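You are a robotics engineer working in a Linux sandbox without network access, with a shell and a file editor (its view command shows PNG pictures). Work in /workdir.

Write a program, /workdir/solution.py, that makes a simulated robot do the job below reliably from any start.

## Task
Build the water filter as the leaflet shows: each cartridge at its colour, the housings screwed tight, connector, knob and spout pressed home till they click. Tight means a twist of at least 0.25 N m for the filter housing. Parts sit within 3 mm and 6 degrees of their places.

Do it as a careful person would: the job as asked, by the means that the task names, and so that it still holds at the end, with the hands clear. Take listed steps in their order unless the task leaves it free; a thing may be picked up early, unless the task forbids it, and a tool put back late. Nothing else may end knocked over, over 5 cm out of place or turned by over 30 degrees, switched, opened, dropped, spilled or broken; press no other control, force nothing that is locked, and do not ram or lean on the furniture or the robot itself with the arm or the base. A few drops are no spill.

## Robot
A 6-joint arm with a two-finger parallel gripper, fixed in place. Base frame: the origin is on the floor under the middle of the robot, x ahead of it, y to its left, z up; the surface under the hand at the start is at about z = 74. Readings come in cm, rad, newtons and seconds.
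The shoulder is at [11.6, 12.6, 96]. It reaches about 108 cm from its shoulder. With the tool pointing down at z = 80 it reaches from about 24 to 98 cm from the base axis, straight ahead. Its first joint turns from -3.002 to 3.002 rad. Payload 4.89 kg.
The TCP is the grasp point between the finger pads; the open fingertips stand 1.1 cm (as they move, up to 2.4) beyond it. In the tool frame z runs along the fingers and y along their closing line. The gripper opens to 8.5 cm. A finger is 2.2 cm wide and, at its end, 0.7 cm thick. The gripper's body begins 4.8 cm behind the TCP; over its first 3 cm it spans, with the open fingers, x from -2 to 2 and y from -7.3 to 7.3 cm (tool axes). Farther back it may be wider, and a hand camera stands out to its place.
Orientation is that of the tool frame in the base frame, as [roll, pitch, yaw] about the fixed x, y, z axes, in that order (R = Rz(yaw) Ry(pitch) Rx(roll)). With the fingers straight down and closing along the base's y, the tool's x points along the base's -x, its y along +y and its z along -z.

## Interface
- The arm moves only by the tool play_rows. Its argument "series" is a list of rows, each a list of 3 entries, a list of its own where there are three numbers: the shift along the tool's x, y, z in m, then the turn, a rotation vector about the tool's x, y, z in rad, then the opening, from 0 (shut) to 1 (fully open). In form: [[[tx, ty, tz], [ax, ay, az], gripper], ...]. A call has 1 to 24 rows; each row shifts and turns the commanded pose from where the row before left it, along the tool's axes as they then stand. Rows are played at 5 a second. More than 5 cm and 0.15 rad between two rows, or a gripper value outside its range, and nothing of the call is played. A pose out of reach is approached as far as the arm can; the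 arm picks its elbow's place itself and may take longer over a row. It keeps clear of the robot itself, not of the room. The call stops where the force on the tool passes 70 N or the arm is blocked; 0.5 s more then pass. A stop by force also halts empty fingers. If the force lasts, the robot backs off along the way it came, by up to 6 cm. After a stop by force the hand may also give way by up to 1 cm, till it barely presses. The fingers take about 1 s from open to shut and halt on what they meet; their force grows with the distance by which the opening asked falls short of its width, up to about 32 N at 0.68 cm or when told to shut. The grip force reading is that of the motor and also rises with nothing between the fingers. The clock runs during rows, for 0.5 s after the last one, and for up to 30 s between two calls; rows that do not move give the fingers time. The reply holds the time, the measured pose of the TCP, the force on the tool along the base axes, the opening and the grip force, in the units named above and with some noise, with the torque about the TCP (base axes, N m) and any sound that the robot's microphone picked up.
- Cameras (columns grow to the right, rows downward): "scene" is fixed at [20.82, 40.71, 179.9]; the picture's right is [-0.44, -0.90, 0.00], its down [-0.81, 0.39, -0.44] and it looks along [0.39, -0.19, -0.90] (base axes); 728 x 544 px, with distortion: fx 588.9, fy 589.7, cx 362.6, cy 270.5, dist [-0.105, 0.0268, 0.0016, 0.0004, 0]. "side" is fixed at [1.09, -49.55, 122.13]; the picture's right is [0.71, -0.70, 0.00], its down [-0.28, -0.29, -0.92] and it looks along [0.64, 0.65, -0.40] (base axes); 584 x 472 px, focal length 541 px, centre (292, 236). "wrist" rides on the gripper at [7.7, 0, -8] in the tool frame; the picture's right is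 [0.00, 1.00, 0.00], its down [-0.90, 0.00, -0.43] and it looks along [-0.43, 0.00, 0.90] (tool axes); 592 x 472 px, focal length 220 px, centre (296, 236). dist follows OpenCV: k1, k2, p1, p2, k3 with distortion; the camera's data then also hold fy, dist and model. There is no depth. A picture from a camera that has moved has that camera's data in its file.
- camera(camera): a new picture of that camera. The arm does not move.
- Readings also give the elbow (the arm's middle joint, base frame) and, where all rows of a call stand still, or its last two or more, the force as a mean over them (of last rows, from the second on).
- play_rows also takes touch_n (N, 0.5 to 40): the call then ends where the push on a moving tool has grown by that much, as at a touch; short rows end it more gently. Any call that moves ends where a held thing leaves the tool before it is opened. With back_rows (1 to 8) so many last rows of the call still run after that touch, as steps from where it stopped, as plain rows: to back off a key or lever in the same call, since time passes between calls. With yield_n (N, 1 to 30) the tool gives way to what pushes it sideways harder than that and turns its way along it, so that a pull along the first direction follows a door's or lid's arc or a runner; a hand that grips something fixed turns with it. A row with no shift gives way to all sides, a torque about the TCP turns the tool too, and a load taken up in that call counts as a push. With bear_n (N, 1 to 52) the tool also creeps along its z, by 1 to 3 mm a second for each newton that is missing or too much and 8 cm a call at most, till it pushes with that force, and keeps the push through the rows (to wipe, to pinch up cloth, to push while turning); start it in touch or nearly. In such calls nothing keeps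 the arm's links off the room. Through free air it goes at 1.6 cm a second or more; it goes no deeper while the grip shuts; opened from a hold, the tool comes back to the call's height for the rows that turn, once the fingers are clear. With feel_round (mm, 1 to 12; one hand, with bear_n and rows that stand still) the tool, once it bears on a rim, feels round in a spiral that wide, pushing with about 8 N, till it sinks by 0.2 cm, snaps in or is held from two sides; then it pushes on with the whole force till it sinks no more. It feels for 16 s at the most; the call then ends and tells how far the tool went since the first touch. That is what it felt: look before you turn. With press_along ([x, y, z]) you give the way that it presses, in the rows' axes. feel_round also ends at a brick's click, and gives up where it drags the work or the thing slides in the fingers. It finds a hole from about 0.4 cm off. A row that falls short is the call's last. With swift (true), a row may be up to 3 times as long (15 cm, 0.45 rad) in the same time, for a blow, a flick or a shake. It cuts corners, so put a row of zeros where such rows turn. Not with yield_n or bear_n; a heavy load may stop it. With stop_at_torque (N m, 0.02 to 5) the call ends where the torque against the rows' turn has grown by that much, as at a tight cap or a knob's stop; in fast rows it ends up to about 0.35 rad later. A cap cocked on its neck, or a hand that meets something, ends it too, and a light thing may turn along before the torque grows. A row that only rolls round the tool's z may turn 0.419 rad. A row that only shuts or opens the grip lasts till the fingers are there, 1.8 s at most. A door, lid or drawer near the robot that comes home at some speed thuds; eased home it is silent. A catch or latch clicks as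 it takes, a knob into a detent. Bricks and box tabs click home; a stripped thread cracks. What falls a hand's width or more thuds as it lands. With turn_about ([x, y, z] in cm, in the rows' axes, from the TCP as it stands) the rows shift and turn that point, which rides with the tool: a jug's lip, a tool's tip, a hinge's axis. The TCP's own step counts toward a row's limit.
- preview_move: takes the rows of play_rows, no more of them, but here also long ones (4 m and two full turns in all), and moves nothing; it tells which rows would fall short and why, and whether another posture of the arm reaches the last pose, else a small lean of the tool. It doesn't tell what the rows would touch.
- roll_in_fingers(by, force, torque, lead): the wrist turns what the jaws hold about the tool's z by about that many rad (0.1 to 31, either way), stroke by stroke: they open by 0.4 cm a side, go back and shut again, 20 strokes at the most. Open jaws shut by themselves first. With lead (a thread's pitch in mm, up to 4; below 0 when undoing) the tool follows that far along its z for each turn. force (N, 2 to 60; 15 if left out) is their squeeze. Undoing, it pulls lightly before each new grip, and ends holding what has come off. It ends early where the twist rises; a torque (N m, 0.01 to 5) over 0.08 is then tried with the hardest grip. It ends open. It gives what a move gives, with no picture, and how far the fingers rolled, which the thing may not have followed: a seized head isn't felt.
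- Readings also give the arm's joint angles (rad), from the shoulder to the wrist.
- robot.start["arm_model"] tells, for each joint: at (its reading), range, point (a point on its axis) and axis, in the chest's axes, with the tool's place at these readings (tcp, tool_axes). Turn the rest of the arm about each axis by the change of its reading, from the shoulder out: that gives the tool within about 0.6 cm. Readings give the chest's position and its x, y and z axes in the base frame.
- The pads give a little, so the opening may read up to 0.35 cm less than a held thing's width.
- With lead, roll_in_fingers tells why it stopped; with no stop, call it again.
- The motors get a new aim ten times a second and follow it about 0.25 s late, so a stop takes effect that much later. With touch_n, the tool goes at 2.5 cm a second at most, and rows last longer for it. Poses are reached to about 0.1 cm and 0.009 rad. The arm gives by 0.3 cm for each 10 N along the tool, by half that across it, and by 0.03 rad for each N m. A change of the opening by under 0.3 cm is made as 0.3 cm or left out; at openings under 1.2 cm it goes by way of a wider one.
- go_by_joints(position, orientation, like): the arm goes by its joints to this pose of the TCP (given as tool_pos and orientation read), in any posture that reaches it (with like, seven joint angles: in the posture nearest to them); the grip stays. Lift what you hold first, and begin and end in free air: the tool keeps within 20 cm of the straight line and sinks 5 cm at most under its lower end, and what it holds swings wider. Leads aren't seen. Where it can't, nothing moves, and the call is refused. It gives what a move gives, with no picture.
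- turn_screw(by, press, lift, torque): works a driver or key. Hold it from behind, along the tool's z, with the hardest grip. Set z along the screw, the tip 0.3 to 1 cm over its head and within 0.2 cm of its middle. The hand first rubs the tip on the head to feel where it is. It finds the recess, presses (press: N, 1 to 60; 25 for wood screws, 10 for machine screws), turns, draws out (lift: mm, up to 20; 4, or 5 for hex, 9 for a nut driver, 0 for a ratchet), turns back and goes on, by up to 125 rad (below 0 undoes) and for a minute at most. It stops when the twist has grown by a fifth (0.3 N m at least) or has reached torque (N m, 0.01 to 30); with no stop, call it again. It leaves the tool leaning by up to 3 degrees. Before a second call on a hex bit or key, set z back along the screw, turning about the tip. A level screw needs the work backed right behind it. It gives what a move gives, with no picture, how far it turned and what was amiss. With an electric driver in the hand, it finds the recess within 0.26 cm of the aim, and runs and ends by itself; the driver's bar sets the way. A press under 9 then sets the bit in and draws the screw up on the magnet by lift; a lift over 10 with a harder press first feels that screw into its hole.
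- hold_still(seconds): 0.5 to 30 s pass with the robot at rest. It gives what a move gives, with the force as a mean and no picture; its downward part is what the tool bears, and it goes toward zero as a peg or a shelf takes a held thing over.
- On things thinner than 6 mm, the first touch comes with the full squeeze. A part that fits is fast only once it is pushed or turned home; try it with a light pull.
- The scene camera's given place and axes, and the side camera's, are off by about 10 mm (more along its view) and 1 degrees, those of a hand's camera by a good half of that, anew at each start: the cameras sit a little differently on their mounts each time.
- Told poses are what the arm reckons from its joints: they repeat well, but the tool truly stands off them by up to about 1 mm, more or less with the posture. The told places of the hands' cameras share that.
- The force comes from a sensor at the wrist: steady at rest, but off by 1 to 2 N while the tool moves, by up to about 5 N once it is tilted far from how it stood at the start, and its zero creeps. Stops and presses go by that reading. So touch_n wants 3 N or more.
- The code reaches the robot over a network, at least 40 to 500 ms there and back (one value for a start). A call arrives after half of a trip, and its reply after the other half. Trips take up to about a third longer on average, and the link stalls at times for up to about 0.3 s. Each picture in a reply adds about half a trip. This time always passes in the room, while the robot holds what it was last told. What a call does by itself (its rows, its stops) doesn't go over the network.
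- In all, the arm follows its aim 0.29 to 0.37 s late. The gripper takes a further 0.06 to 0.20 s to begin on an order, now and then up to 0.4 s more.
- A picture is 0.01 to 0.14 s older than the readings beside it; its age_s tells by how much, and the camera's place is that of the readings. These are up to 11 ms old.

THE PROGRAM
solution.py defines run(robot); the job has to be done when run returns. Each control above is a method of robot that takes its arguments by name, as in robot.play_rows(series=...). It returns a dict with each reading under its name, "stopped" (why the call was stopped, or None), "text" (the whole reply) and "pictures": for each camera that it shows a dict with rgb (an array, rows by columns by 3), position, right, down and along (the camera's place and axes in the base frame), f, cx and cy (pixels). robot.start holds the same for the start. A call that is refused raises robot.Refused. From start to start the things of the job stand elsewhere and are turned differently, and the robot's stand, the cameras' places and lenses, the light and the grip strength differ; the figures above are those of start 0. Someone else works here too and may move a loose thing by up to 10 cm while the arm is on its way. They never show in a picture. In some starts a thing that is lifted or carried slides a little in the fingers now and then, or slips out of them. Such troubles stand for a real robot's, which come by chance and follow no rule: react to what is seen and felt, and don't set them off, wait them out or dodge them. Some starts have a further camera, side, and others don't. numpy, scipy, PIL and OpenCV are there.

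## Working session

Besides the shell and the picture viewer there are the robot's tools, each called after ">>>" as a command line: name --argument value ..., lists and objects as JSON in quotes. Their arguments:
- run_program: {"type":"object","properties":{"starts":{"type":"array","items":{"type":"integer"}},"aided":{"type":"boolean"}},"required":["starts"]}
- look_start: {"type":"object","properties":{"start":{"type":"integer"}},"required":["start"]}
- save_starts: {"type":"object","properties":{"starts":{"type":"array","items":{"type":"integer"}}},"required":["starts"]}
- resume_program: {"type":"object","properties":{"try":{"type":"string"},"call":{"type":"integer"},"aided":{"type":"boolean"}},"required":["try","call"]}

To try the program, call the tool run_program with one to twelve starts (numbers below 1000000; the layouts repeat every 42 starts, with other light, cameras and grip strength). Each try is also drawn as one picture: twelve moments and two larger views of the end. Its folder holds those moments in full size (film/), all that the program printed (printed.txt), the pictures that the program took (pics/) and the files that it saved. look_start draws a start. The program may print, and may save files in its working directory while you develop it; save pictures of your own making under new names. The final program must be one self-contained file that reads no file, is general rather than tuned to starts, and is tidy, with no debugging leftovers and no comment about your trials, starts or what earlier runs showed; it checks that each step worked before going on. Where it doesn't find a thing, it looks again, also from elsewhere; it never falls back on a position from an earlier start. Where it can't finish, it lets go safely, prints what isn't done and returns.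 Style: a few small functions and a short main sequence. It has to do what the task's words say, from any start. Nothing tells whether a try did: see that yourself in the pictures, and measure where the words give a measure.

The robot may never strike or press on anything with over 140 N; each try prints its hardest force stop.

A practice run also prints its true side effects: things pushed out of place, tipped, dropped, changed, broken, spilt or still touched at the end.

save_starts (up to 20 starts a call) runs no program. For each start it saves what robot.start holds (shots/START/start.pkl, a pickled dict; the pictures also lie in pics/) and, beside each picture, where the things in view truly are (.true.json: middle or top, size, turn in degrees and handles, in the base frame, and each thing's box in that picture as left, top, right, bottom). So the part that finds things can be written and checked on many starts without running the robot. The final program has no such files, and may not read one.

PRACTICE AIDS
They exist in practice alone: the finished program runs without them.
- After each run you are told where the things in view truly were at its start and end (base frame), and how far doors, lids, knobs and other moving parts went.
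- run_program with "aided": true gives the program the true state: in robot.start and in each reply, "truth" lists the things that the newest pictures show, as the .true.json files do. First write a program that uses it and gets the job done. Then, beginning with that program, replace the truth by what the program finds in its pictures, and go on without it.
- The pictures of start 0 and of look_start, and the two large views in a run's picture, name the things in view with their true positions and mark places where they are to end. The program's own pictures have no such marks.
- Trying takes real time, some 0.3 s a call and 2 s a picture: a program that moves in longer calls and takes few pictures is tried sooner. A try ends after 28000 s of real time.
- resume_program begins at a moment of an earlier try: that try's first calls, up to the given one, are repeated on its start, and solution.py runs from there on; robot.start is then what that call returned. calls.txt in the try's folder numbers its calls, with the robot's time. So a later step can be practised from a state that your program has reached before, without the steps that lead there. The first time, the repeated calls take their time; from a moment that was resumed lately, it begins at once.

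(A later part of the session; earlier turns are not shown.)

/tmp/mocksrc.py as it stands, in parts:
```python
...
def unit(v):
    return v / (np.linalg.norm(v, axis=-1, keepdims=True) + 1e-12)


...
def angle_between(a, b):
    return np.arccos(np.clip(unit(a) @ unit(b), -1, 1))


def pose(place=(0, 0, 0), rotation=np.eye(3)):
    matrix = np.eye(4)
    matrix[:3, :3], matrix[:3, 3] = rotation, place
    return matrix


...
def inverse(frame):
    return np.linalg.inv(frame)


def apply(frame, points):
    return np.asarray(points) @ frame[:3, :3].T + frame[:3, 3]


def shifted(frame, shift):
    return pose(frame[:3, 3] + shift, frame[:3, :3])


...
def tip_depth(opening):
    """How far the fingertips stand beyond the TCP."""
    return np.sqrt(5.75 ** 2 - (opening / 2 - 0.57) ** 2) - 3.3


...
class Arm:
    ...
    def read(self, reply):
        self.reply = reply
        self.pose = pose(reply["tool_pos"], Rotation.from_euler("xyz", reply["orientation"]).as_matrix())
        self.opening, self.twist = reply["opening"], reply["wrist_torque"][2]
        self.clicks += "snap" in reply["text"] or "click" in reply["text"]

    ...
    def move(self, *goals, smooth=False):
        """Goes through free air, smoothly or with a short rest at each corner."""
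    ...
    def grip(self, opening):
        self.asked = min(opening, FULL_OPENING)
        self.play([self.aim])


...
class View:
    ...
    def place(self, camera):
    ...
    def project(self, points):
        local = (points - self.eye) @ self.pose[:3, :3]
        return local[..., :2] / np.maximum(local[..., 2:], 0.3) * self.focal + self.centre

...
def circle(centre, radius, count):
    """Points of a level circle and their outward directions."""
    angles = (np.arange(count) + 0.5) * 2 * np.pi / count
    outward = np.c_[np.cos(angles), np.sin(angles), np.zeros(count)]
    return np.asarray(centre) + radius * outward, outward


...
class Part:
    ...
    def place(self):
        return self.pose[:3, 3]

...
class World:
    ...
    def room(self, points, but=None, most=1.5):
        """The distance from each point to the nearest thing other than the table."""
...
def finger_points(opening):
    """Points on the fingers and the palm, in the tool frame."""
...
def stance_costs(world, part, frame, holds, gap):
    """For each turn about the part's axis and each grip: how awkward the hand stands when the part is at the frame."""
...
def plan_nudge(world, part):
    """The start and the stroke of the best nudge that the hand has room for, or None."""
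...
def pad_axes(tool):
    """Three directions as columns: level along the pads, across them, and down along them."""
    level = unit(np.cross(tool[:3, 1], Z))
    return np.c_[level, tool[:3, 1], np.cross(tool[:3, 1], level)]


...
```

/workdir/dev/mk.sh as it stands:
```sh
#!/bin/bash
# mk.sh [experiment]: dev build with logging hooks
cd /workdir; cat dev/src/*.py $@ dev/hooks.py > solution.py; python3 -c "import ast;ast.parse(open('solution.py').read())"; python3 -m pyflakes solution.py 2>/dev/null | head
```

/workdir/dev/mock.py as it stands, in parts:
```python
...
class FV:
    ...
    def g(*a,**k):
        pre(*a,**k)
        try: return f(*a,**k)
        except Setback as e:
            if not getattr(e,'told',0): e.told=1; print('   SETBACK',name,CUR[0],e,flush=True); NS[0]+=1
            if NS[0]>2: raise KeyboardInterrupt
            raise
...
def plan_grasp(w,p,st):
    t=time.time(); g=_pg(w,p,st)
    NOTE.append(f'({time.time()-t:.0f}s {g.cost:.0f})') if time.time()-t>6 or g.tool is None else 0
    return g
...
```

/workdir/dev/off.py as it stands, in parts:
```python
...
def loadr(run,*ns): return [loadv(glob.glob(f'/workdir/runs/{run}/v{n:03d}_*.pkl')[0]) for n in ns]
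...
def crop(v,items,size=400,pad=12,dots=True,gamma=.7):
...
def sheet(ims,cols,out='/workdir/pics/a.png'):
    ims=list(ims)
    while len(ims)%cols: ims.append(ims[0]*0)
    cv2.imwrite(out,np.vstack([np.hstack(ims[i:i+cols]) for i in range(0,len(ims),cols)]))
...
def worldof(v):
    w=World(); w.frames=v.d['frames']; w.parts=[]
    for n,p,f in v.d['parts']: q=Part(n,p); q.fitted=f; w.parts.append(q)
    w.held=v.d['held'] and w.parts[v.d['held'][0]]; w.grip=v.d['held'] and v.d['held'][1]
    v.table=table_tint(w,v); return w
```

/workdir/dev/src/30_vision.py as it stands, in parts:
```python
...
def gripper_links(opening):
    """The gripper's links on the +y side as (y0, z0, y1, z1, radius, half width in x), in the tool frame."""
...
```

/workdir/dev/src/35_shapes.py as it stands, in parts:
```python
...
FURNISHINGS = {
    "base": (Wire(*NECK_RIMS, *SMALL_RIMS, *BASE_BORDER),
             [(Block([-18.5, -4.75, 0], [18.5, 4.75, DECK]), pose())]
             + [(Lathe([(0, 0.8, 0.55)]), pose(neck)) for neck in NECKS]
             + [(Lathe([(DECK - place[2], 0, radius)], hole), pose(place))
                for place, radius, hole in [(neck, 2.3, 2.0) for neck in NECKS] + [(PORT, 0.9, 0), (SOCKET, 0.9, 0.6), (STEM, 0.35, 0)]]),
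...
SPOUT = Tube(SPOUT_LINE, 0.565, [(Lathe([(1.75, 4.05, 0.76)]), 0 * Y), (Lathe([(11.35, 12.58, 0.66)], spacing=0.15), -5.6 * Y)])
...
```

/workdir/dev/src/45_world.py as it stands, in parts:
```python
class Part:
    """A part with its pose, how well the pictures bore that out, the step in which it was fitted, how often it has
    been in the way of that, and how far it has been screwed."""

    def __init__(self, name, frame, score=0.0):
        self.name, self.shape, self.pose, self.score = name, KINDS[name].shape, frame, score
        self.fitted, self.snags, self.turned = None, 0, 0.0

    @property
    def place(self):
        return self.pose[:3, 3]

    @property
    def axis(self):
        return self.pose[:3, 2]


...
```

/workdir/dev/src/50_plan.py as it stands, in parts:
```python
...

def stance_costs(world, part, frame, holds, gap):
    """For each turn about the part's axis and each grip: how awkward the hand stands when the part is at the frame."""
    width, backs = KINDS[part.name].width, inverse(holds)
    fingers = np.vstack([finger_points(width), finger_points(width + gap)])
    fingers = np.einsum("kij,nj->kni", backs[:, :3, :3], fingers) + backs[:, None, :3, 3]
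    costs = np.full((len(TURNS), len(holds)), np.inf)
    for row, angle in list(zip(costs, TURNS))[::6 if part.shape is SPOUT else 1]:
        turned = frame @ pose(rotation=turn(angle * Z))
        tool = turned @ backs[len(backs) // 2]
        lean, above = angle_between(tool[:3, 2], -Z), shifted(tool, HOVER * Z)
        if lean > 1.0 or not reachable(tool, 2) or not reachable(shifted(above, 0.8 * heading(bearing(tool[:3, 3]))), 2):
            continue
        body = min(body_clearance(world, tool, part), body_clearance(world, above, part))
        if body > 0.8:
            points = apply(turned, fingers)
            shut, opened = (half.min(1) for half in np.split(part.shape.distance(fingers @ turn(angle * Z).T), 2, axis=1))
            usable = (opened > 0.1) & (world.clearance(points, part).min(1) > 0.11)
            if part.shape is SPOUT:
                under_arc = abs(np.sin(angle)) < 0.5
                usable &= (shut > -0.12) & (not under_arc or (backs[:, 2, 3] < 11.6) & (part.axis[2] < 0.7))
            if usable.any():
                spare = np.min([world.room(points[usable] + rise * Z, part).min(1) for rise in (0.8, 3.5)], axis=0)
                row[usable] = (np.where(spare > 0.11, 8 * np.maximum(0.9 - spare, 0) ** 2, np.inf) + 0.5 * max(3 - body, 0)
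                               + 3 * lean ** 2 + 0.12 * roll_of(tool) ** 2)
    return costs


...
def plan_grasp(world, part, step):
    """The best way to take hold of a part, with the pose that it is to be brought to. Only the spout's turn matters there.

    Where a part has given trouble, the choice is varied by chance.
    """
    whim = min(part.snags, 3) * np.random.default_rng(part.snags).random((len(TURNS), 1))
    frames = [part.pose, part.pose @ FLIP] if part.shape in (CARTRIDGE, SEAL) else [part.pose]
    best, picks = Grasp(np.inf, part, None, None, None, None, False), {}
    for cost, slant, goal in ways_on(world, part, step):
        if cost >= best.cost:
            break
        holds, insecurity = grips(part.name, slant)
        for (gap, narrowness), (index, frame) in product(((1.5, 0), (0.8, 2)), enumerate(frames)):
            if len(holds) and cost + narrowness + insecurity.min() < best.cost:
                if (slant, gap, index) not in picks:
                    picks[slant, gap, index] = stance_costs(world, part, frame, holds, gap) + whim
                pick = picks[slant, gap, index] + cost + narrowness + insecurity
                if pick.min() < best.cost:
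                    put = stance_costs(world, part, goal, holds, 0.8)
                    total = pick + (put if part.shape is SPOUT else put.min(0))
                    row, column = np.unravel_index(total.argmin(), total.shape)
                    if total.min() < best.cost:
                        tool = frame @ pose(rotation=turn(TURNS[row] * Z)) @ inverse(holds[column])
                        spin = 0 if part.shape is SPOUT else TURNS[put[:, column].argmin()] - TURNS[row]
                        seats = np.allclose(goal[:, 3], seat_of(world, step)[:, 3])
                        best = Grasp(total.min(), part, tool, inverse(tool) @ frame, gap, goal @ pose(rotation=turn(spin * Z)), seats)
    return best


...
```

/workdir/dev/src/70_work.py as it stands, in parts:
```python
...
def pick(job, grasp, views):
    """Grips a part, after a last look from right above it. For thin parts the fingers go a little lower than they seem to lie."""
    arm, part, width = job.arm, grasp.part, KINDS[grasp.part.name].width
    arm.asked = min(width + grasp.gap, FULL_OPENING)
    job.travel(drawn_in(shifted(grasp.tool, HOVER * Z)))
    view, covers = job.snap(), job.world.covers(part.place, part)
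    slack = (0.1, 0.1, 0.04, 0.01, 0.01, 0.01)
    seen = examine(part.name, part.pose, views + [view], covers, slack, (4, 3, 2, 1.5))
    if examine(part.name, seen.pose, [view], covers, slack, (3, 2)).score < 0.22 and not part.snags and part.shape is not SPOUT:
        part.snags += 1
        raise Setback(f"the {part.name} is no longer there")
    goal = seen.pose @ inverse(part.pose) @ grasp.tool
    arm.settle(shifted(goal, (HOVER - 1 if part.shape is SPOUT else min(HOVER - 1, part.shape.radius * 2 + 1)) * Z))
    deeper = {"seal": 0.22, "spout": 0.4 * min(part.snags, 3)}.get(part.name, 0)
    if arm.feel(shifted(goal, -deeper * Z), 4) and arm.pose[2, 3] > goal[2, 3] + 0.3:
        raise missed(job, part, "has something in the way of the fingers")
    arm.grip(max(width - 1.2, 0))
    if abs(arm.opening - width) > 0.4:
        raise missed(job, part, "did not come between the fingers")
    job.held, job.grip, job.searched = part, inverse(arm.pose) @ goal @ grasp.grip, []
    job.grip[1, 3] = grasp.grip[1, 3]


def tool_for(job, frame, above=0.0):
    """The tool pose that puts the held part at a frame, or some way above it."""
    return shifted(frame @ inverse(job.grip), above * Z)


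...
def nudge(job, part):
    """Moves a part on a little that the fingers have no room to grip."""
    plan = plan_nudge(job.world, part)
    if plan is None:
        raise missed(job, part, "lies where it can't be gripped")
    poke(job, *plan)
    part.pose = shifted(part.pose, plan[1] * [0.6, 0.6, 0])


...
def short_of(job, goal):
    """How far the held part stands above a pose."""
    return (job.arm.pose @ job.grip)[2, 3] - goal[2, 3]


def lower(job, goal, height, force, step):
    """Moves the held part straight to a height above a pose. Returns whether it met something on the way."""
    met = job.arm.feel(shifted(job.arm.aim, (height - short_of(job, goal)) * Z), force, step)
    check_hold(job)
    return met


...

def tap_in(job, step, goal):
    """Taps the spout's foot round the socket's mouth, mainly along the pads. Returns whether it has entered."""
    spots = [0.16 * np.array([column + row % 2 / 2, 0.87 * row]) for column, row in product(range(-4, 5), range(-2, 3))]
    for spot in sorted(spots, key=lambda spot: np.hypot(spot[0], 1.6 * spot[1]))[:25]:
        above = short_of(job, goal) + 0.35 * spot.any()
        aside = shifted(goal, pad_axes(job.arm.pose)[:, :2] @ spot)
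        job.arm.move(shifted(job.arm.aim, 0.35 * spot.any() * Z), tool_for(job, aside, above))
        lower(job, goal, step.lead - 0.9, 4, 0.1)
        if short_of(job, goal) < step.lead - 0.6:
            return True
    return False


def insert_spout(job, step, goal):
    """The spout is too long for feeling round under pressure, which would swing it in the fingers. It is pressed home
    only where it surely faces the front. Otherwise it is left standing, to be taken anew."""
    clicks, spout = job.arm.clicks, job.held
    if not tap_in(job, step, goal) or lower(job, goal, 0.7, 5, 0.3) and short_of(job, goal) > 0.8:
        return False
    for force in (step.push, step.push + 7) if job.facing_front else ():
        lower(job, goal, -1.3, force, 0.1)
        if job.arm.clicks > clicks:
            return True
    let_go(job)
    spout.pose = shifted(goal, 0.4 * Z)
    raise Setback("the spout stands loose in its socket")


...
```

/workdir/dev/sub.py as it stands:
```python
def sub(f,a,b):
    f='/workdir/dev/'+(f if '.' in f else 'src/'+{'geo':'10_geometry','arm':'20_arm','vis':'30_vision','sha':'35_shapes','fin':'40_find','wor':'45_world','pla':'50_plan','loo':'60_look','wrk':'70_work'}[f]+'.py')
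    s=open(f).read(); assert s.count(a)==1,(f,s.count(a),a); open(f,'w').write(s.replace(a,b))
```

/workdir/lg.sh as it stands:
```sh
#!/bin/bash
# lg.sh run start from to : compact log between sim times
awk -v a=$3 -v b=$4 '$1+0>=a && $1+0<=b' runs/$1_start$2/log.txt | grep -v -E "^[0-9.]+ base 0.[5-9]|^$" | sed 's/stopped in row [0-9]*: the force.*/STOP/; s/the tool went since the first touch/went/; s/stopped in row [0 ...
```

View /workdir/pics/a.png

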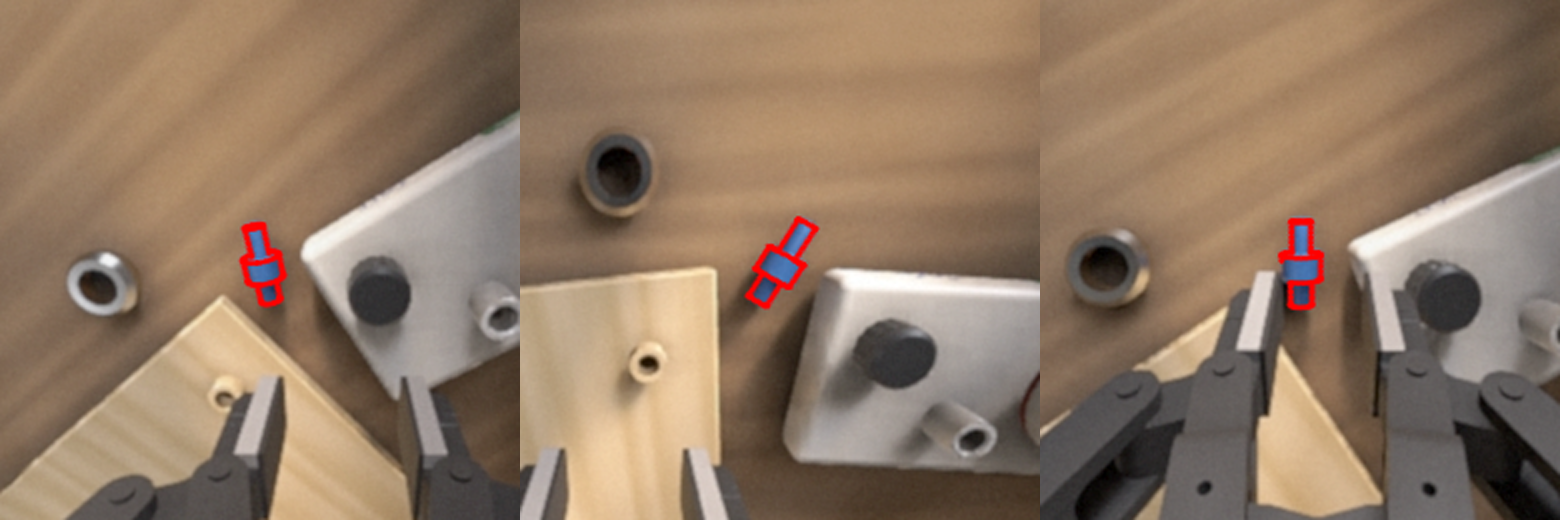

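```bash
cd /workdir/dev; sed -n '/^NECKS/,$p' src/35_shapes.py | head -120; python3 - <<'E'
from off import *
V=loadr('028_start240',124,125,126)
w=worldof(V[2]); c=[q for q in w.parts if q.name=='connector'][0]; B=w.frames['base']
ims=[]
for v in V:
    im=v.rgb[:,:,::-1].copy(); p=v.project(c.place[None])[0].astype(int); x0=int(np.clip(p[0]-85,0,592-170)); y0=int(np.clip(p[1]-85,0,472-170))
    im=cv2.resize(im[y0:y0+170,x0:x0+170],None,fx=3,fy=3,interpolation=cv2.INTER_CUBIC)
    for n in ('base','spout board'):
        blk,f=FURNISHINGS[n][1][0]; F=w.frames[n]@f; h=blk.half
        for z in (1,-1):
            C=np.array([[1,1,z],[1,-1,z],[-1,-1,z],[-1,1,z],[1,1,z]])*h
            P=apply(F,np.vstack([np.linspace(a,b,80) for a,b in zip(C,C[1:])]))
            for q in (v.project(P)-[x0,y0]+.5)*3-.5: cv2.circle(im,tuple(np.round(q*16).astype(int).tolist()),14,(0,0,255) if z>0 else (255,0,0),-1,cv2.LINE_AA,4)
    ims.append(im)
V=loadr('028_start245',144,145,151)
for v in V:
    w=worldof(v); f=v.tool@w.grip
    if v is V[0]: f=v.tool@worldof(V[1]).grip
    ims.append(crop(v,[(SPOUT,f)],510,pad=4))
sheet(ims,3)
E
```

```text
NECKS = [np.array([x, 0.0, 4.4]) for x in (-11.2, -2.7, 5.8)]
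PORT = np.array([-16.62, 0.0, 4.0])
SOCKET = np.array([11.98, 1.6, 5.0])
STEM = np.array([16.0, -1.8, 4.2])
NECK_RIMS = [rim(neck, 2.02, 48, 1) for neck in NECKS]
SMALL_RIMS = [rim(PORT, 0.5, 14, 1), rim(PORT, 0.9, 20), rim(SOCKET, 0.6, 20, 1), rim(STEM, 0.35, 10)]
BASE_BORDER = border(37.05, 9.52, 2.5, -1)
BASE = Slab(37.05, 9.54, (0.3, DECK), 0.5, NECK_RIMS + [rim(STEM, 0.35, 10)],
            [(Lathe([(DECK - PORT[2], 0, 0.87)], 0.49, 0.2), PORT), (Lathe([(DECK - SOCKET[2], 0, 0.88)], 0.57, 0.2), SOCKET)])

RAIL = 0.7
SPOUT_HOLDER = np.array([8.0, -1.35, BOARD])
LEAFLET_LEAN = 0.47
LEAFLET_SIDE = 9 * turn(-LEAFLET_LEAN * X) @ Z

# The things that stay where they are: their edges, and their solids as (shape, pose).
FURNISHINGS = {
    "base": (Wire(*NECK_RIMS, *SMALL_RIMS, *BASE_BORDER),
             [(Block([-18.5, -4.75, 0], [18.5, 4.75, DECK]), pose())]
             + [(Lathe([(0, 0.8, 0.55)]), pose(neck)) for neck in NECKS]
             + [(Lathe([(DECK - place[2], 0, radius)], hole), pose(place))
                for place, radius, hole in [(neck, 2.3, 2.0) for neck in NECKS] + [(PORT, 0.9, 0), (SOCKET, 0.9, 0.6), (STEM, 0.35, 0)]]),
    "seal board": (Wire(*border(21, 24, BOARD, -1)),
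                   [(Block([-10.5, -12, 0], [10.5, 12, BOARD]), pose())]
                   + [(Block([-10.2, -0.3, 0], [10.2, 0.3, RAIL - 0.12]), pose([0, y, BOARD])) for y in (-9.3, -6.7)]),
    "spout board": (Wire(*border(23, 24, BOARD, -1)),
                    [(Block([-11.5, -12, 0], [11.5, 12, BOARD]), pose()),
                     (Lathe([(0, 1.0, 0.9)], hole=0.5), pose([-8, -8, BOARD])), (Lathe([(0, 1.7, 1.0)], hole=0.6), pose(SPOUT_HOLDER))]),
    "leaflet": (Wire(stroke([-21, 0, 0.15], [21, 0, 0.15], -1), stroke(21 * X, 21 * X + LEAFLET_SIDE, -1),
                     stroke(LEAFLET_SIDE - 21 * X, -21 * X, -1)),
                [(Block([-21.3, -0.3, 0], [21.3, 40, 30.2]), pose(rotation=turn(-LEAFLET_LEAN * X)))]),
    "basket": (Wire(*border(22.4, 31.3, 7.2, 0, 3)), [(Block([-11.7, -16.2, 0], [11.7, 16.2, 9.0]), pose())]),
    "wall": (Wire(stroke([0, -25, 0], [0, 25, 0])), [(Block([-20, -80, 0], [0, 80, 100]), pose())]),
}

SPOUT_LINE = np.array([[0, 0, z] for z in np.arange(3.6, 12.5, 0.3)]
                      + [[0, 2.8 * np.cos(a) - 2.8, 12.6 + 2.8 * np.sin(a)] for a in np.linspace(0, np.pi, 45)])
SPOUT = Tube(SPOUT_LINE, 0.565, [(Lathe([(1.75, 4.05, 0.76)]), 0 * Y), (Lathe([(11.35, 12.58, 0.66)], spacing=0.15), -5.6 * Y)])
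SPOUT_BOX = Block([-0.8, -6.3, 0], [0.8, 1.0, 16.1])
HOUSING = Lathe([(-4.9, -3.3, 2.82), (-3.3, 4.75, 2.65)], spacing=0.35)
CARTRIDGE = Lathe([(-4.25, 4.25, 1.85)], hole=0.58, spacing=0.3)
CAP = Lathe([(-0.6, 0.45, 2.19)], hollow=1.9)
SEAL = Ring(2.6, 0.24)
KNOB = Lathe([(-0.9, 0.8, 1.32)], spacing=0.2)
CONNECTOR = Lathe([(-2.0, -0.8, 0.485), (0.3, 1.8, 0.43), (-0.8, 0.3, 0.88)], spacing=0.15)
COLLAR = Lathe([(-0.6, 0.1, 1.69), (0.1, 0.61, 1.4)], hole=0.95, spacing=0.2)

# Each kind of part: how many there are, its shape, the width that the jaws take, the stretches of its axis where they
# take it, and its tint beside the table's with the spread of that tint: (log red/green, log blue/green, log brightness).
Kind = namedtuple("Kind", "count shape width stretches tint spread")
KINDS = {
    "housing": Kind(3, HOUSING, 5.3, [(1.2, 4.6)], (-0.30, 0.31, 0.4), (0.08, 0.07, 0.45)),
    "sediment cartridge": Kind(1, CARTRIDGE, 3.7, [(0.8, 4.2)], (-0.18, 0.15, 0.75), (0.04, 0.045, 0.35)),
    "carbon cartridge": Kind(1, CARTRIDGE, 3.7, [(0.8, 4.2)], (-0.21, 0.32, -0.5), (0.06, 0.06, 0.35)),
    "mineral cartridge": Kind(1, CARTRIDGE, 3.7, [(0.8, 4.2)], (-0.73, -0.11, 0.05), (0.17, 0.1, 0.5)),
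    "cap": Kind(3, CAP, 4.38, [(-0.55, 0.45)], (-0.69, 0.78, -0.05), (0.17, 0.17, 0.5)),
    "seal": Kind(3, SEAL, 0.6, [], (0.58, 0.1, -0.15), (0.2, 0.1, 0.5)),
    "knob": Kind(1, KNOB, 2.64, [(-0.85, 0.7)], (-0.23, 0.31, -0.55), (0.06, 0.06, 0.5)),
    "connector": Kind(1, CONNECTOR, 1.8, [(-0.8, 0.3)], (-0.6, 0.73, -0.25), (0.17, 0.17, 0.6)),
    "collar": Kind(1, COLLAR, 3.3, [(-0.6, 0.05)], (-0.16, 0.21, -0.05), (0.07, 0.07, 0.6)),
    "spout": Kind(1, SPOUT, 1.16, [(11.2, 14.0), (9.8, 11.3)], (-0.15, 0.16, 0.2), (0.1, 0.12, 0.7)),
}
HOLLOWS = {"cap": (1.75, 2.05), "knob": (0.12, 0.8)}
SHINY = ("collar", "spout")
BOARD_TINT = np.array([-0.08, 0.04, 0.5])

# The leaflet's steps in their order: the part, where its origin ends on the base, how far above that the hand brings
# it, how far before that it enters, and the push that sends it home.
Step = namedtuple("Step", "name home early lead push")
STEPS = ([Step("seal", neck - 1.4 * Z, 1.8, 0.3, 0) for neck in NECKS]
         + [Step(f"{filling} cartridge", neck + 2.65 * Z, 0, 2.4, 0) for filling, neck in zip(("sediment", "carbon", "mineral"), NECKS)]
         + [Step("cap", neck + 6.6 * Z, 0, 0.9, 0) for neck in NECKS]
         + [Step("housing", neck + 3.7 * Z, 0.9, 7.5, 0) for neck in NECKS]
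         + [Step("knob", STEM - 0.3 * Z, 0, 1.2, 25), Step("connector", PORT + 0.83 * Z, 0, 1.2, 25),
            Step("collar", SOCKET - 1.6 * Z, 0, 2.2, 0), Step("spout", SOCKET - 2.25 * Z, 0, 2.25, 19)])
THREAD_PITCH = 0.3
THREAD_TURN = 6 * np.pi
TIGHT = 0.45
```

View /workdir/pics/a.png

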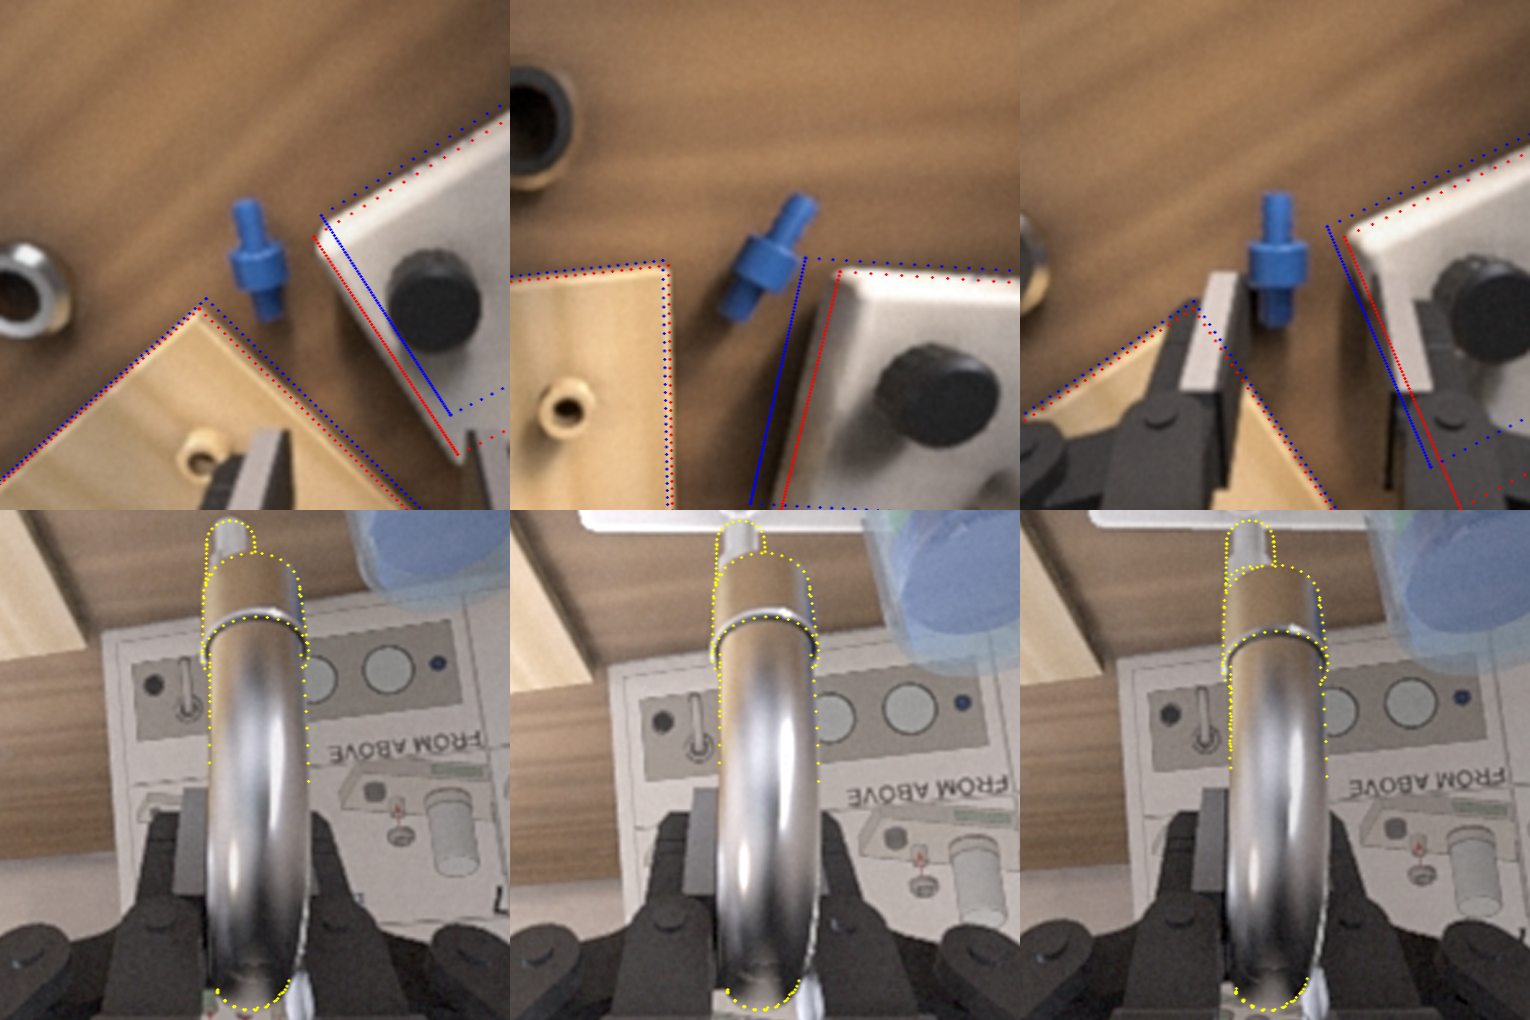

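```bash
cd /workdir/dev; grep -n -A12 "def gripper_links" src/30_vision.py; cat > m104.py <<'E'
from off import *
V=loadr('028_start240',126,129,132)
for v,at in zip(V,([21.43,-4.11,3.99],[21.32,-4.89,4.00],[21.25,-4.91,4.13])):
    w=worldof(v); c=[q for q in w.parts if q.name=='connector'][0]; B=w.frames['base']
    T=pose(apply(B,at),v.tool[:3,:3])
    P=finger_points(2.6); D=[]
    for y0,z0,y1,z1,r,wd in gripper_links(2.6):
        way=unit(np.array([0,y1-y0,z1-z0]))*r
        D+=[m+s*np.cross(X,way)+x*X for m in np.linspace([0,y0,z0]-way,[0,y1,z1],30) for s in (1,-1) for x in np.linspace(-wd,wd,15)]
    D=np.vstack([D,np.array(D)*[1,-1,1]])
    for dz in (1.5,1,0.5,0.2,0,-0.4,-0.8,-1.1):
        a=w.room(apply(shifted(T,dz*Z),P),c); b=w.room(apply(shifted(T,dz*Z),D),c)
        print(dz,a.min().round(2),b.min().round(2),D[b.argmin()].round(2),apply(inverse(B)@shifted(T,dz*Z),D[b.argmin()]).round(2))
    print()
for sn in (2,3,4,5):
    c.snags=sn; p=plan_nudge(w,c); print(None if p is None else (apply(inverse(B)@p[0],tip_depth(0)*Z),p[1]@B[:3,:3],np.degrees(angle_between(p[0][:3,2],-Z))))
E
python3 m104.py; grep -h "pick touch" ../runs/028_start240/log.txt | tail -7; grep -h "grasp" ../runs/028_start240/log.txt | tail -7
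```

```text
8:def gripper_links(opening):
9-    """The gripper's links on the +y side as (y0, z0, y1, z1, radius, half width in x), in the tool frame."""
10-    y, tip = opening / 2, tip_depth(opening)
11-    swung = np.arcsin((y - 0.57) / 5.75)
12-    knuckle = (3.06 + 3.18 * np.cos(0.57 - swung), -8.35 + 3.18 * np.sin(0.57 - swung))
13-    return [(y + 0.37, tip - 0.37, y + 0.37, tip - 3.75, 0.37, 1.1),
14-            (y + 0.7, tip - 2.6, y + 2.55, tip - 5.1, 0.55, 1.4),
15-            (y + 2.55, tip - 5.1, *knuckle, 0.6, 1.4),
16-            (*knuckle, 3.06, -8.35, 0.6, 1.4),
17-            (y + 0.75, tip - 4.45, 1.32, -7.75, 0.6, 1.95)]
18-
19-
20-def link_corners(opening):
1.5 0.84 0.84 [-0.79  2.04  2.4 ] [19.14 -3.27  3.34]
1 0.51 0.51 [0.   2.04 2.4 ] [18.9  -3.96  3.12]
0.5 0.22 0.18 [0.79 2.04 2.4 ] [18.65 -4.65  2.9 ]
0.2 0.18 0.11 [0.94 2.04 2.4 ] [18.6  -4.79  2.66]
0 0.18 0.11 [0.94 2.04 2.4 ] [18.6  -4.79  2.46]
-0.4 0.18 0.11 [0.94 2.04 2.4 ] [18.6  -4.79  2.06]
-0.8 0.18 0.11 [0.94 2.04 2.4 ] [18.6  -4.79  1.66]
-1.1 0.18 0.11 [0.94 2.04 2.4 ] [18.6  -4.79  1.36]

1.5 0.99 0.99 [0.63 2.04 2.4 ] [18.63 -4.49  3.78]
1 0.5 0.49 [0.79 2.04 2.4 ] [18.57 -4.63  3.29]
0.5 0.16 0.03 [0.94 2.04 2.4 ] [18.51 -4.77  2.79]
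0.2 0.17 0.03 [0.94 2.04 2.4 ] [18.51 -4.77  2.49]
0 0.17 0.03 [0.94 2.04 2.4 ] [18.51 -4.77  2.29]
-0.4 0.17 0.03 [0.94 2.04 2.4 ] [18.51 -4.77  1.89]
-0.8 0.17 0.03 [0.94 2.04 2.4 ] [18.51 -4.77  1.49]
-1.1 0.17 0.03 [0.94 2.04 2.4 ] [18.51 -4.77  1.19]

1.5 0.98 0.97 [0.79 2.04 2.4 ] [18.59 -4.69  3.77]
1 0.5 0.48 [0.79 2.04 2.4 ] [18.59 -4.69  3.27]
0.5 0.19 0.09 [0.94 2.04 2.4 ] [18.53 -4.83  2.78]
0.2 0.19 0.09 [0.94 2.04 2.4 ] [18.53 -4.83  2.48]
0 0.19 0.09 [0.94 2.04 2.4 ] [18.53 -4.83  2.28]
-0.4 0.19 0.09 [0.94 2.04 2.4 ] [18.53 -4.83  1.88]
-0.8 0.19 0.09 [0.94 2.04 2.4 ] [18.53 -4.83  1.48]
-1.1 0.19 0.09 [0.94 2.04 2.4 ] [18.54 -4.83  1.18]

(array([20.95 , -1.833,  0.539]), array([-0.353, -3.482, -0.151]), np.float64(0.00011459665254114654))
(array([20.95 , -1.833,  0.539]), array([-0.353, -3.482, -0.151]), np.float64(0.00011459665254114654))
(array([22.381, -2.378,  1.261]), array([-2.047, -2.839, -0.155]), np.float64(0.00011459665254114654))
(array([20.95 , -1.833,  0.539]), array([-0.353, -3.482, -0.151]), np.float64(0.00011459665254114654))
    1039.10 pick touch=4 at [21.22 -4.85 4.15] F [-1.90 -0.40 1.30] Tz -0.02 w 2.55 stopped in row 7: the force 
    1058.30 pick touch=4 at [21.44 -5.00 3.83] F [-1.30 -1.40 -0.60] Tz -0.06 w 2.55 stopped in row 7: the force 
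    1077.40 pick touch=4 at [21.26 -4.86 4.08] F [-1.70 -1.00 0.60] Tz -0.04 w 2.64 stopped in row 7: the force 
    1095.00 pick touch=4 at [21.23 -4.86 4.17] F [-1.90 -0.50 1.00] Tz -0.03 w 2.64 stopped in row 7: the force 
    1112.80 pick touch=4 at [20.89 -5.38 4.38] F [0.60 -1.90 0.20] Tz 0.05 w 2.64 stopped in row 6: the force 
    1130.50 pick touch=4 at [21.14 -4.80 4.75] F [-0.90 -0.70 0.00] Tz -0.01 w 2.64 stopped in row 5: the force 
    1149.30 pick touch=4 at [21.41 -4.98 3.89] F [-1.30 -1.00 0.50] Tz -0.06 w 2.64 stopped in row 7: the force 
1029.70 grasp 3 s cost 36.37 slant 90.00 lean 12.97 gap 0.80 seats False roll 0.05
1047.60 grasp 3 s cost 36.05 slant 90.00 lean 17.46 gap 0.80 seats False roll 0.01
1067.10 grasp 3 s cost 36.99 slant 90.00 lean 14.54 gap 0.80 seats False roll 0.04
1085.70 grasp 3 s cost 37.29 slant 90.00 lean 12.56 gap 0.80 seats False roll 0.06
1103.40 grasp 3 s cost 40.04 slant 57.00 lean 32.45 gap 0.80 seats False roll 0.22
1121.60 grasp 3 s cost 38.81 slant 90.00 lean 10.46 gap 0.80 seats False roll 0.08
1138.70 grasp 3 s cost 37.75 slant 90.00 lean 17.45 gap 0.80 seats False roll 0.01
```

```bash
cd /workdir/dev; python3 - <<'E'
from sub import sub
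sub('wor','''how often it has
    been in the way of that, and how far it has been screwed."""''','''how often it has
    given trouble, how often the fingers were blocked where it now lies, and how far it has been screwed."""''')
sub('wor','self.fitted, self.snags, self.turned = None, 0, 0.0','self.fitted, self.snags, self.blocked, self.turned = None, 0, 0, 0.0')
sub('pla','def stance_costs(world, part, frame, holds, gap):','def stance_costs(world, part, frame, holds, gap, margin=0.0):')
sub('pla','np.where(spare > 0.11, 8','np.where(spare > 0.11 + margin, 8')
sub('pla','stance_costs(world, part, frame, holds, gap) + whim','stance_costs(world, part, frame, holds, gap, 0.15 * part.blocked ** 2) + whim')
sub('pla','''    Where a part has given trouble, the choice is varied by chance.
''','''    Where a part has given trouble, the choice is varied by chance. Where the fingers were blocked, they get more room.
''')
sub('wrk','''goal[2, 3] + 0.3:
        raise missed''','''goal[2, 3] + 0.3:
        part.blocked += 1
        raise missed''')
sub('wrk','''    job.grip[1, 3] = grasp.grip[1, 3]
''','''    job.grip[1, 3], part.blocked = grasp.grip[1, 3], 0
''')
sub('wrk','''    plan = plan_nudge(job.world, part)
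''','''    plan, part.blocked = plan_nudge(job.world, part), 0
''')
s=open('src/70_work.py').read(); a=s.index('def tap_in'); b=s.index('def insert_spout')
sub('wrk',s[a:b],'''def tap_in(job, step, goal):
    """Taps the spout's foot round the socket's mouth, mainly along the pads and near where it sank deepest. Returns
    whether it has entered."""
    spots = [0.16 * np.array([column + row % 2 / 2, 0.87 * row]) for column, row in product(range(-5, 6), range(-2, 3))]
    best, heights = np.zeros(2), []
    for _ in range(30):
        spot = spots.pop(np.linalg.norm((spots - best) * [1, 1.6], axis=1).argmin())
        above = max(heights) + 0.35 if heights else short_of(job, goal)
        aside = shifted(goal, pad_axes(job.arm.pose)[:, :2] @ spot)
        job.arm.move(shifted(job.arm.aim, (above - short_of(job, goal)) * Z), tool_for(job, aside, above))
        lower(job, goal, step.lead - 0.9, 4, 0.1)
        heights.append(short_of(job, goal))
        if heights[-1] < step.lead - 0.6:
            return True
        if heights[-1] < min(heights[:-1], default=0) - 0.1:
            best = spot
    return False


''')
E
cat > x7.py <<'E'

STEPS=STEPS[12:]
def audit(job): pass
_tap=tap_in
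def tap_in(job,step,goal): return _tap(job,step,shifted(goal,pad_axes(job.arm.pose)[:,:2]@[0.55,0.0]))
E
cat > m105.py <<'E'
from off import *
for run,n,name in (('028_start240',126,'connector'),):
    v=loadr(run,n)[0]; w=worldof(v); c=[q for q in w.parts if q.name==name][0]; st=[s for s in STEPS if s.name==name][0]
    for b in range(3):
        c.blocked=c.snags=b; g=plan_grasp(w,c,st); print(b,g.cost,g.gap)
E
python3 m105.py; ONLY=spout python3 mock.py 1; cd ..; ./lg.sh 028 244 235 300 170; grep -c "tap_in touch" runs/028_start*/log.txt | tr '\n' ' '; dev/mk.sh dev/x7.py
```

```text
0 37.0358448598117 0.8
1 inf None
2 inf None
The filter is built.
1 sim 41 calls 17 pics 6 cpu 2 spou:seat c3 b-28 l32
238.70 #44 inspect carbon cartridge True 0.81 [-12.75 7.71 1.88] moved [0.36 -1.39 -0.14] 
238.70 grasp 3 s cost 38.83 slant -70.00 lean 21.87 gap 0.80 seats False roll 1.50
    255.30 pick touch=4 at [-9.25 8.30 3.96] F [-0.50 0.00 2.90] Tz 0.00 w 4.56 STOP
255.30 SETBACK pick the carbon cartridge has something in the way of the fingers
255.30 recover
265.30 #47 inspect carbon cartridge True 0.80 [-12.76 7.72 1.90] moved [0.00 0.00 0.02] 
265.30 grasp 3 s cost 36.68 slant 90.00 lean 12.81 gap 0.80 seats False roll -1.51
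278.40 picked w 3.81 f 34.50 [-0.01 0.00 0.10]
280.60 set_down
286.60 #49 inhand 0.77 0.79 [-0.00 -0.02 0.01] deg 1.45 
    289.80 set_down touch=3 at [-14.26 -23.37 4.00] F [0.70 0.40 2.10] Tz 0.00 w 3.81 STOP
299.80 #51 inspect carbon cartridge True 0.82 [-12.31 -20.63 2.10] moved [0.30 0.27 -0.01] 
299.80 grasp 3 s cost 15.95 slant -42.00 lean 49.15 gap 1.50 seats False roll 0.63
runs/028_start236/log.txt:0 runs/028_start237/log.txt:0 runs/028_start238/log.txt:0 runs/028_start239/log.txt:0 runs/028_start240/log.txt:0 runs/028_start241/log.txt:0 runs/028_start242/log.txt:1 runs/028_start243/log.txt:0 runs/028_start244/log.txt:1 runs/028_start245/log.txt:98 runs/028_start246/log.txt:1 runs/028_start247/log.txt:0 
```

>>> run_program --starts '[240,245]' --aided true

```text
start 240: the program ran to its end; ended at 398 s after 198 calls; force stops 0; side effects: none; picture: runs/029_start240/film.png
truly, at the start (base frame, cm): filter base middle [62.2, 14.4, 76.6], turned -99.0 degrees; housing seal middle [58.0, 53.5, 75.9], turned -90.0 degrees; sediment cartridge middle [72.7, 42.6, 79.2], turned -29.0 degrees; end cap middle [38.7, 35.6, 74.6], turned -35.0 degrees; housing seal middle [58.0, 46.5, 75.9], turned -90.0 degrees; carbon cartridge middle [84.9, 40.7, 75.8], turned -92.0 degrees; end cap middle [66.0, 46.5, 75.6], turned -90.0 degrees; housing seal middle [58.0, 39.5, 75.9], turned -90.0 degrees; mineral cartridge middle [82.9, 52.3, 75.8], turned 90.0 degrees; end cap middle [46.7, 62.7, 74.6], turned -146.0 degrees; spout collar middle [49.6, -12.0, 74.6], turned -48.0 degrees; filter housing middle [74.0, -11.7, 79.9], turned -90.0 degrees; filter housing middle [74.0, -19.5, 79.9], turned -90.0 degrees; filter housing middle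 [83.2, -26.1, 76.8], turned 64.0 degrees; hose connector middle [54.1, -5.0, 74.9], turned 58.0 degrees; filter spout middle [61.3, -27.5, 82.9], turned -90.0 degrees
truly, at the end (base frame, cm): filter base middle [62.2, 14.4, 76.6], turned -99.0 degrees; housing seal middle [58.0, 53.5, 75.9], turned -90.0 degrees; sediment cartridge middle [72.7, 42.6, 79.2], turned -29.0 degrees; end cap middle [38.7, 35.6, 74.6], turned -35.0 degrees; housing seal middle [58.0, 46.5, 75.9], turned -90.0 degrees; carbon cartridge middle [84.9, 40.7, 75.8], turned -92.0 degrees; end cap middle [66.0, 46.5, 75.6], turned -90.0 degrees; housing seal middle [58.0, 39.5, 75.9], turned -90.0 degrees; mineral cartridge middle [82.9, 52.3, 75.8], turned 90.0 degrees; end cap middle [46.7, 62.7, 74.6], turned -146.0 degrees; spout collar middle [61.8, 2.4, 77.4], turned -28.0 degrees; filter housing middle [74.0, -11.7, 79.9], turned -90.0 degrees; filter housing middle [74.0, -19.5, 79.9], turned -90.0 degrees; filter housing middle [83.2, -26.3, 76.8], turned -49.0 degrees; hose connector middle [64.9, 30.8, 78.8], turned -117.0 degrees; filter spout middle [59.1, 2.7, 84.8], turned -99.0 degrees
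153  the connector has something in the way of the fingers
174  the connector has something in the way of the fingers
The filter is built.
end 397 cpu 97

start 245: the program ran to its end; ended at 348 s after 161 calls; force stops 0; side effects: none; picture: runs/029_start245/film.png
truly, at the start (base frame, cm): filter base middle [66.4, -5.2, 76.6], turned -101.0 degrees; housing seal middle [58.0, 33.5, 75.9], turned -90.0 degrees; sediment cartridge middle [80.1, 26.5, 78.2], turned 7.0 degrees; end cap middle [47.5, 23.0, 74.6], turned 76.0 degrees; housing seal middle [58.0, 26.5, 75.9], turned -90.0 degrees; carbon cartridge middle [80.0, 19.7, 78.2], turned -10.0 degrees; end cap middle [66.0, 26.5, 75.6], turned -90.0 degrees; housing seal middle [58.0, 19.5, 75.9], turned -90.0 degrees; mineral cartridge middle [67.5, 44.7, 75.8], turned -2.0 degrees; end cap middle [90.0, 27.0, 74.6], turned 140.0 degrees; spout collar middle [72.7, -47.9, 75.6], turned -122.0 degrees; filter housing middle [83.1, -34.7, 76.7], turned -162.0 degrees; filter housing middle [71.9, -36.5, 77.7], turned -151.0 degrees; filter housing middle [82.4, -45.8, 76.7], turned 83.0 degrees; hose connector middle [57.0, -23.6, 74.9], turned -70.0 degrees; filter spout middle [61.3, -47.5, 82.9], turned -90.0 degrees
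truly, at the end (base frame, cm): filter base middle [66.3, -5.2, 76.6], turned -101.0 degrees; housing seal middle [58.0, 33.5, 75.9], turned -90.0 degrees; sediment cartridge middle [80.1, 26.5, 78.2], turned 7.0 degrees; end cap middle [47.5, 23.0, 74.6], turned 76.0 degrees; housing seal middle [58.0, 26.5, 75.9], turned -90.0 degrees; carbon cartridge middle [80.0, 19.7, 78.2], turned -10.0 degrees; end cap middle [66.0, 26.5, 75.6], turned -90.0 degrees; housing seal middle [58.0, 19.5, 75.9], turned -90.0 degrees; mineral cartridge middle [67.5, 44.7, 75.8], turned -2.0 degrees; end cap middle [90.0, 27.0, 74.6], turned 140.0 degrees; spout collar middle [65.6, -17.3, 77.4], turned -86.0 degrees; filter housing middle [83.1, -34.7, 76.7], turned -162.0 degrees; filter housing middle [71.9, -36.5, 77.7], turned -151.0 degrees; filter housing middle [82.4, -45.8, 76.7], turned 83.0 degrees; hose connector middle [69.5, 11.1, 78.8], turned 60.0 degrees; filter spout middle [62.9, -16.8, 84.8], turned -100.0 degrees
The filter is built.
end 347 cpu 71
```

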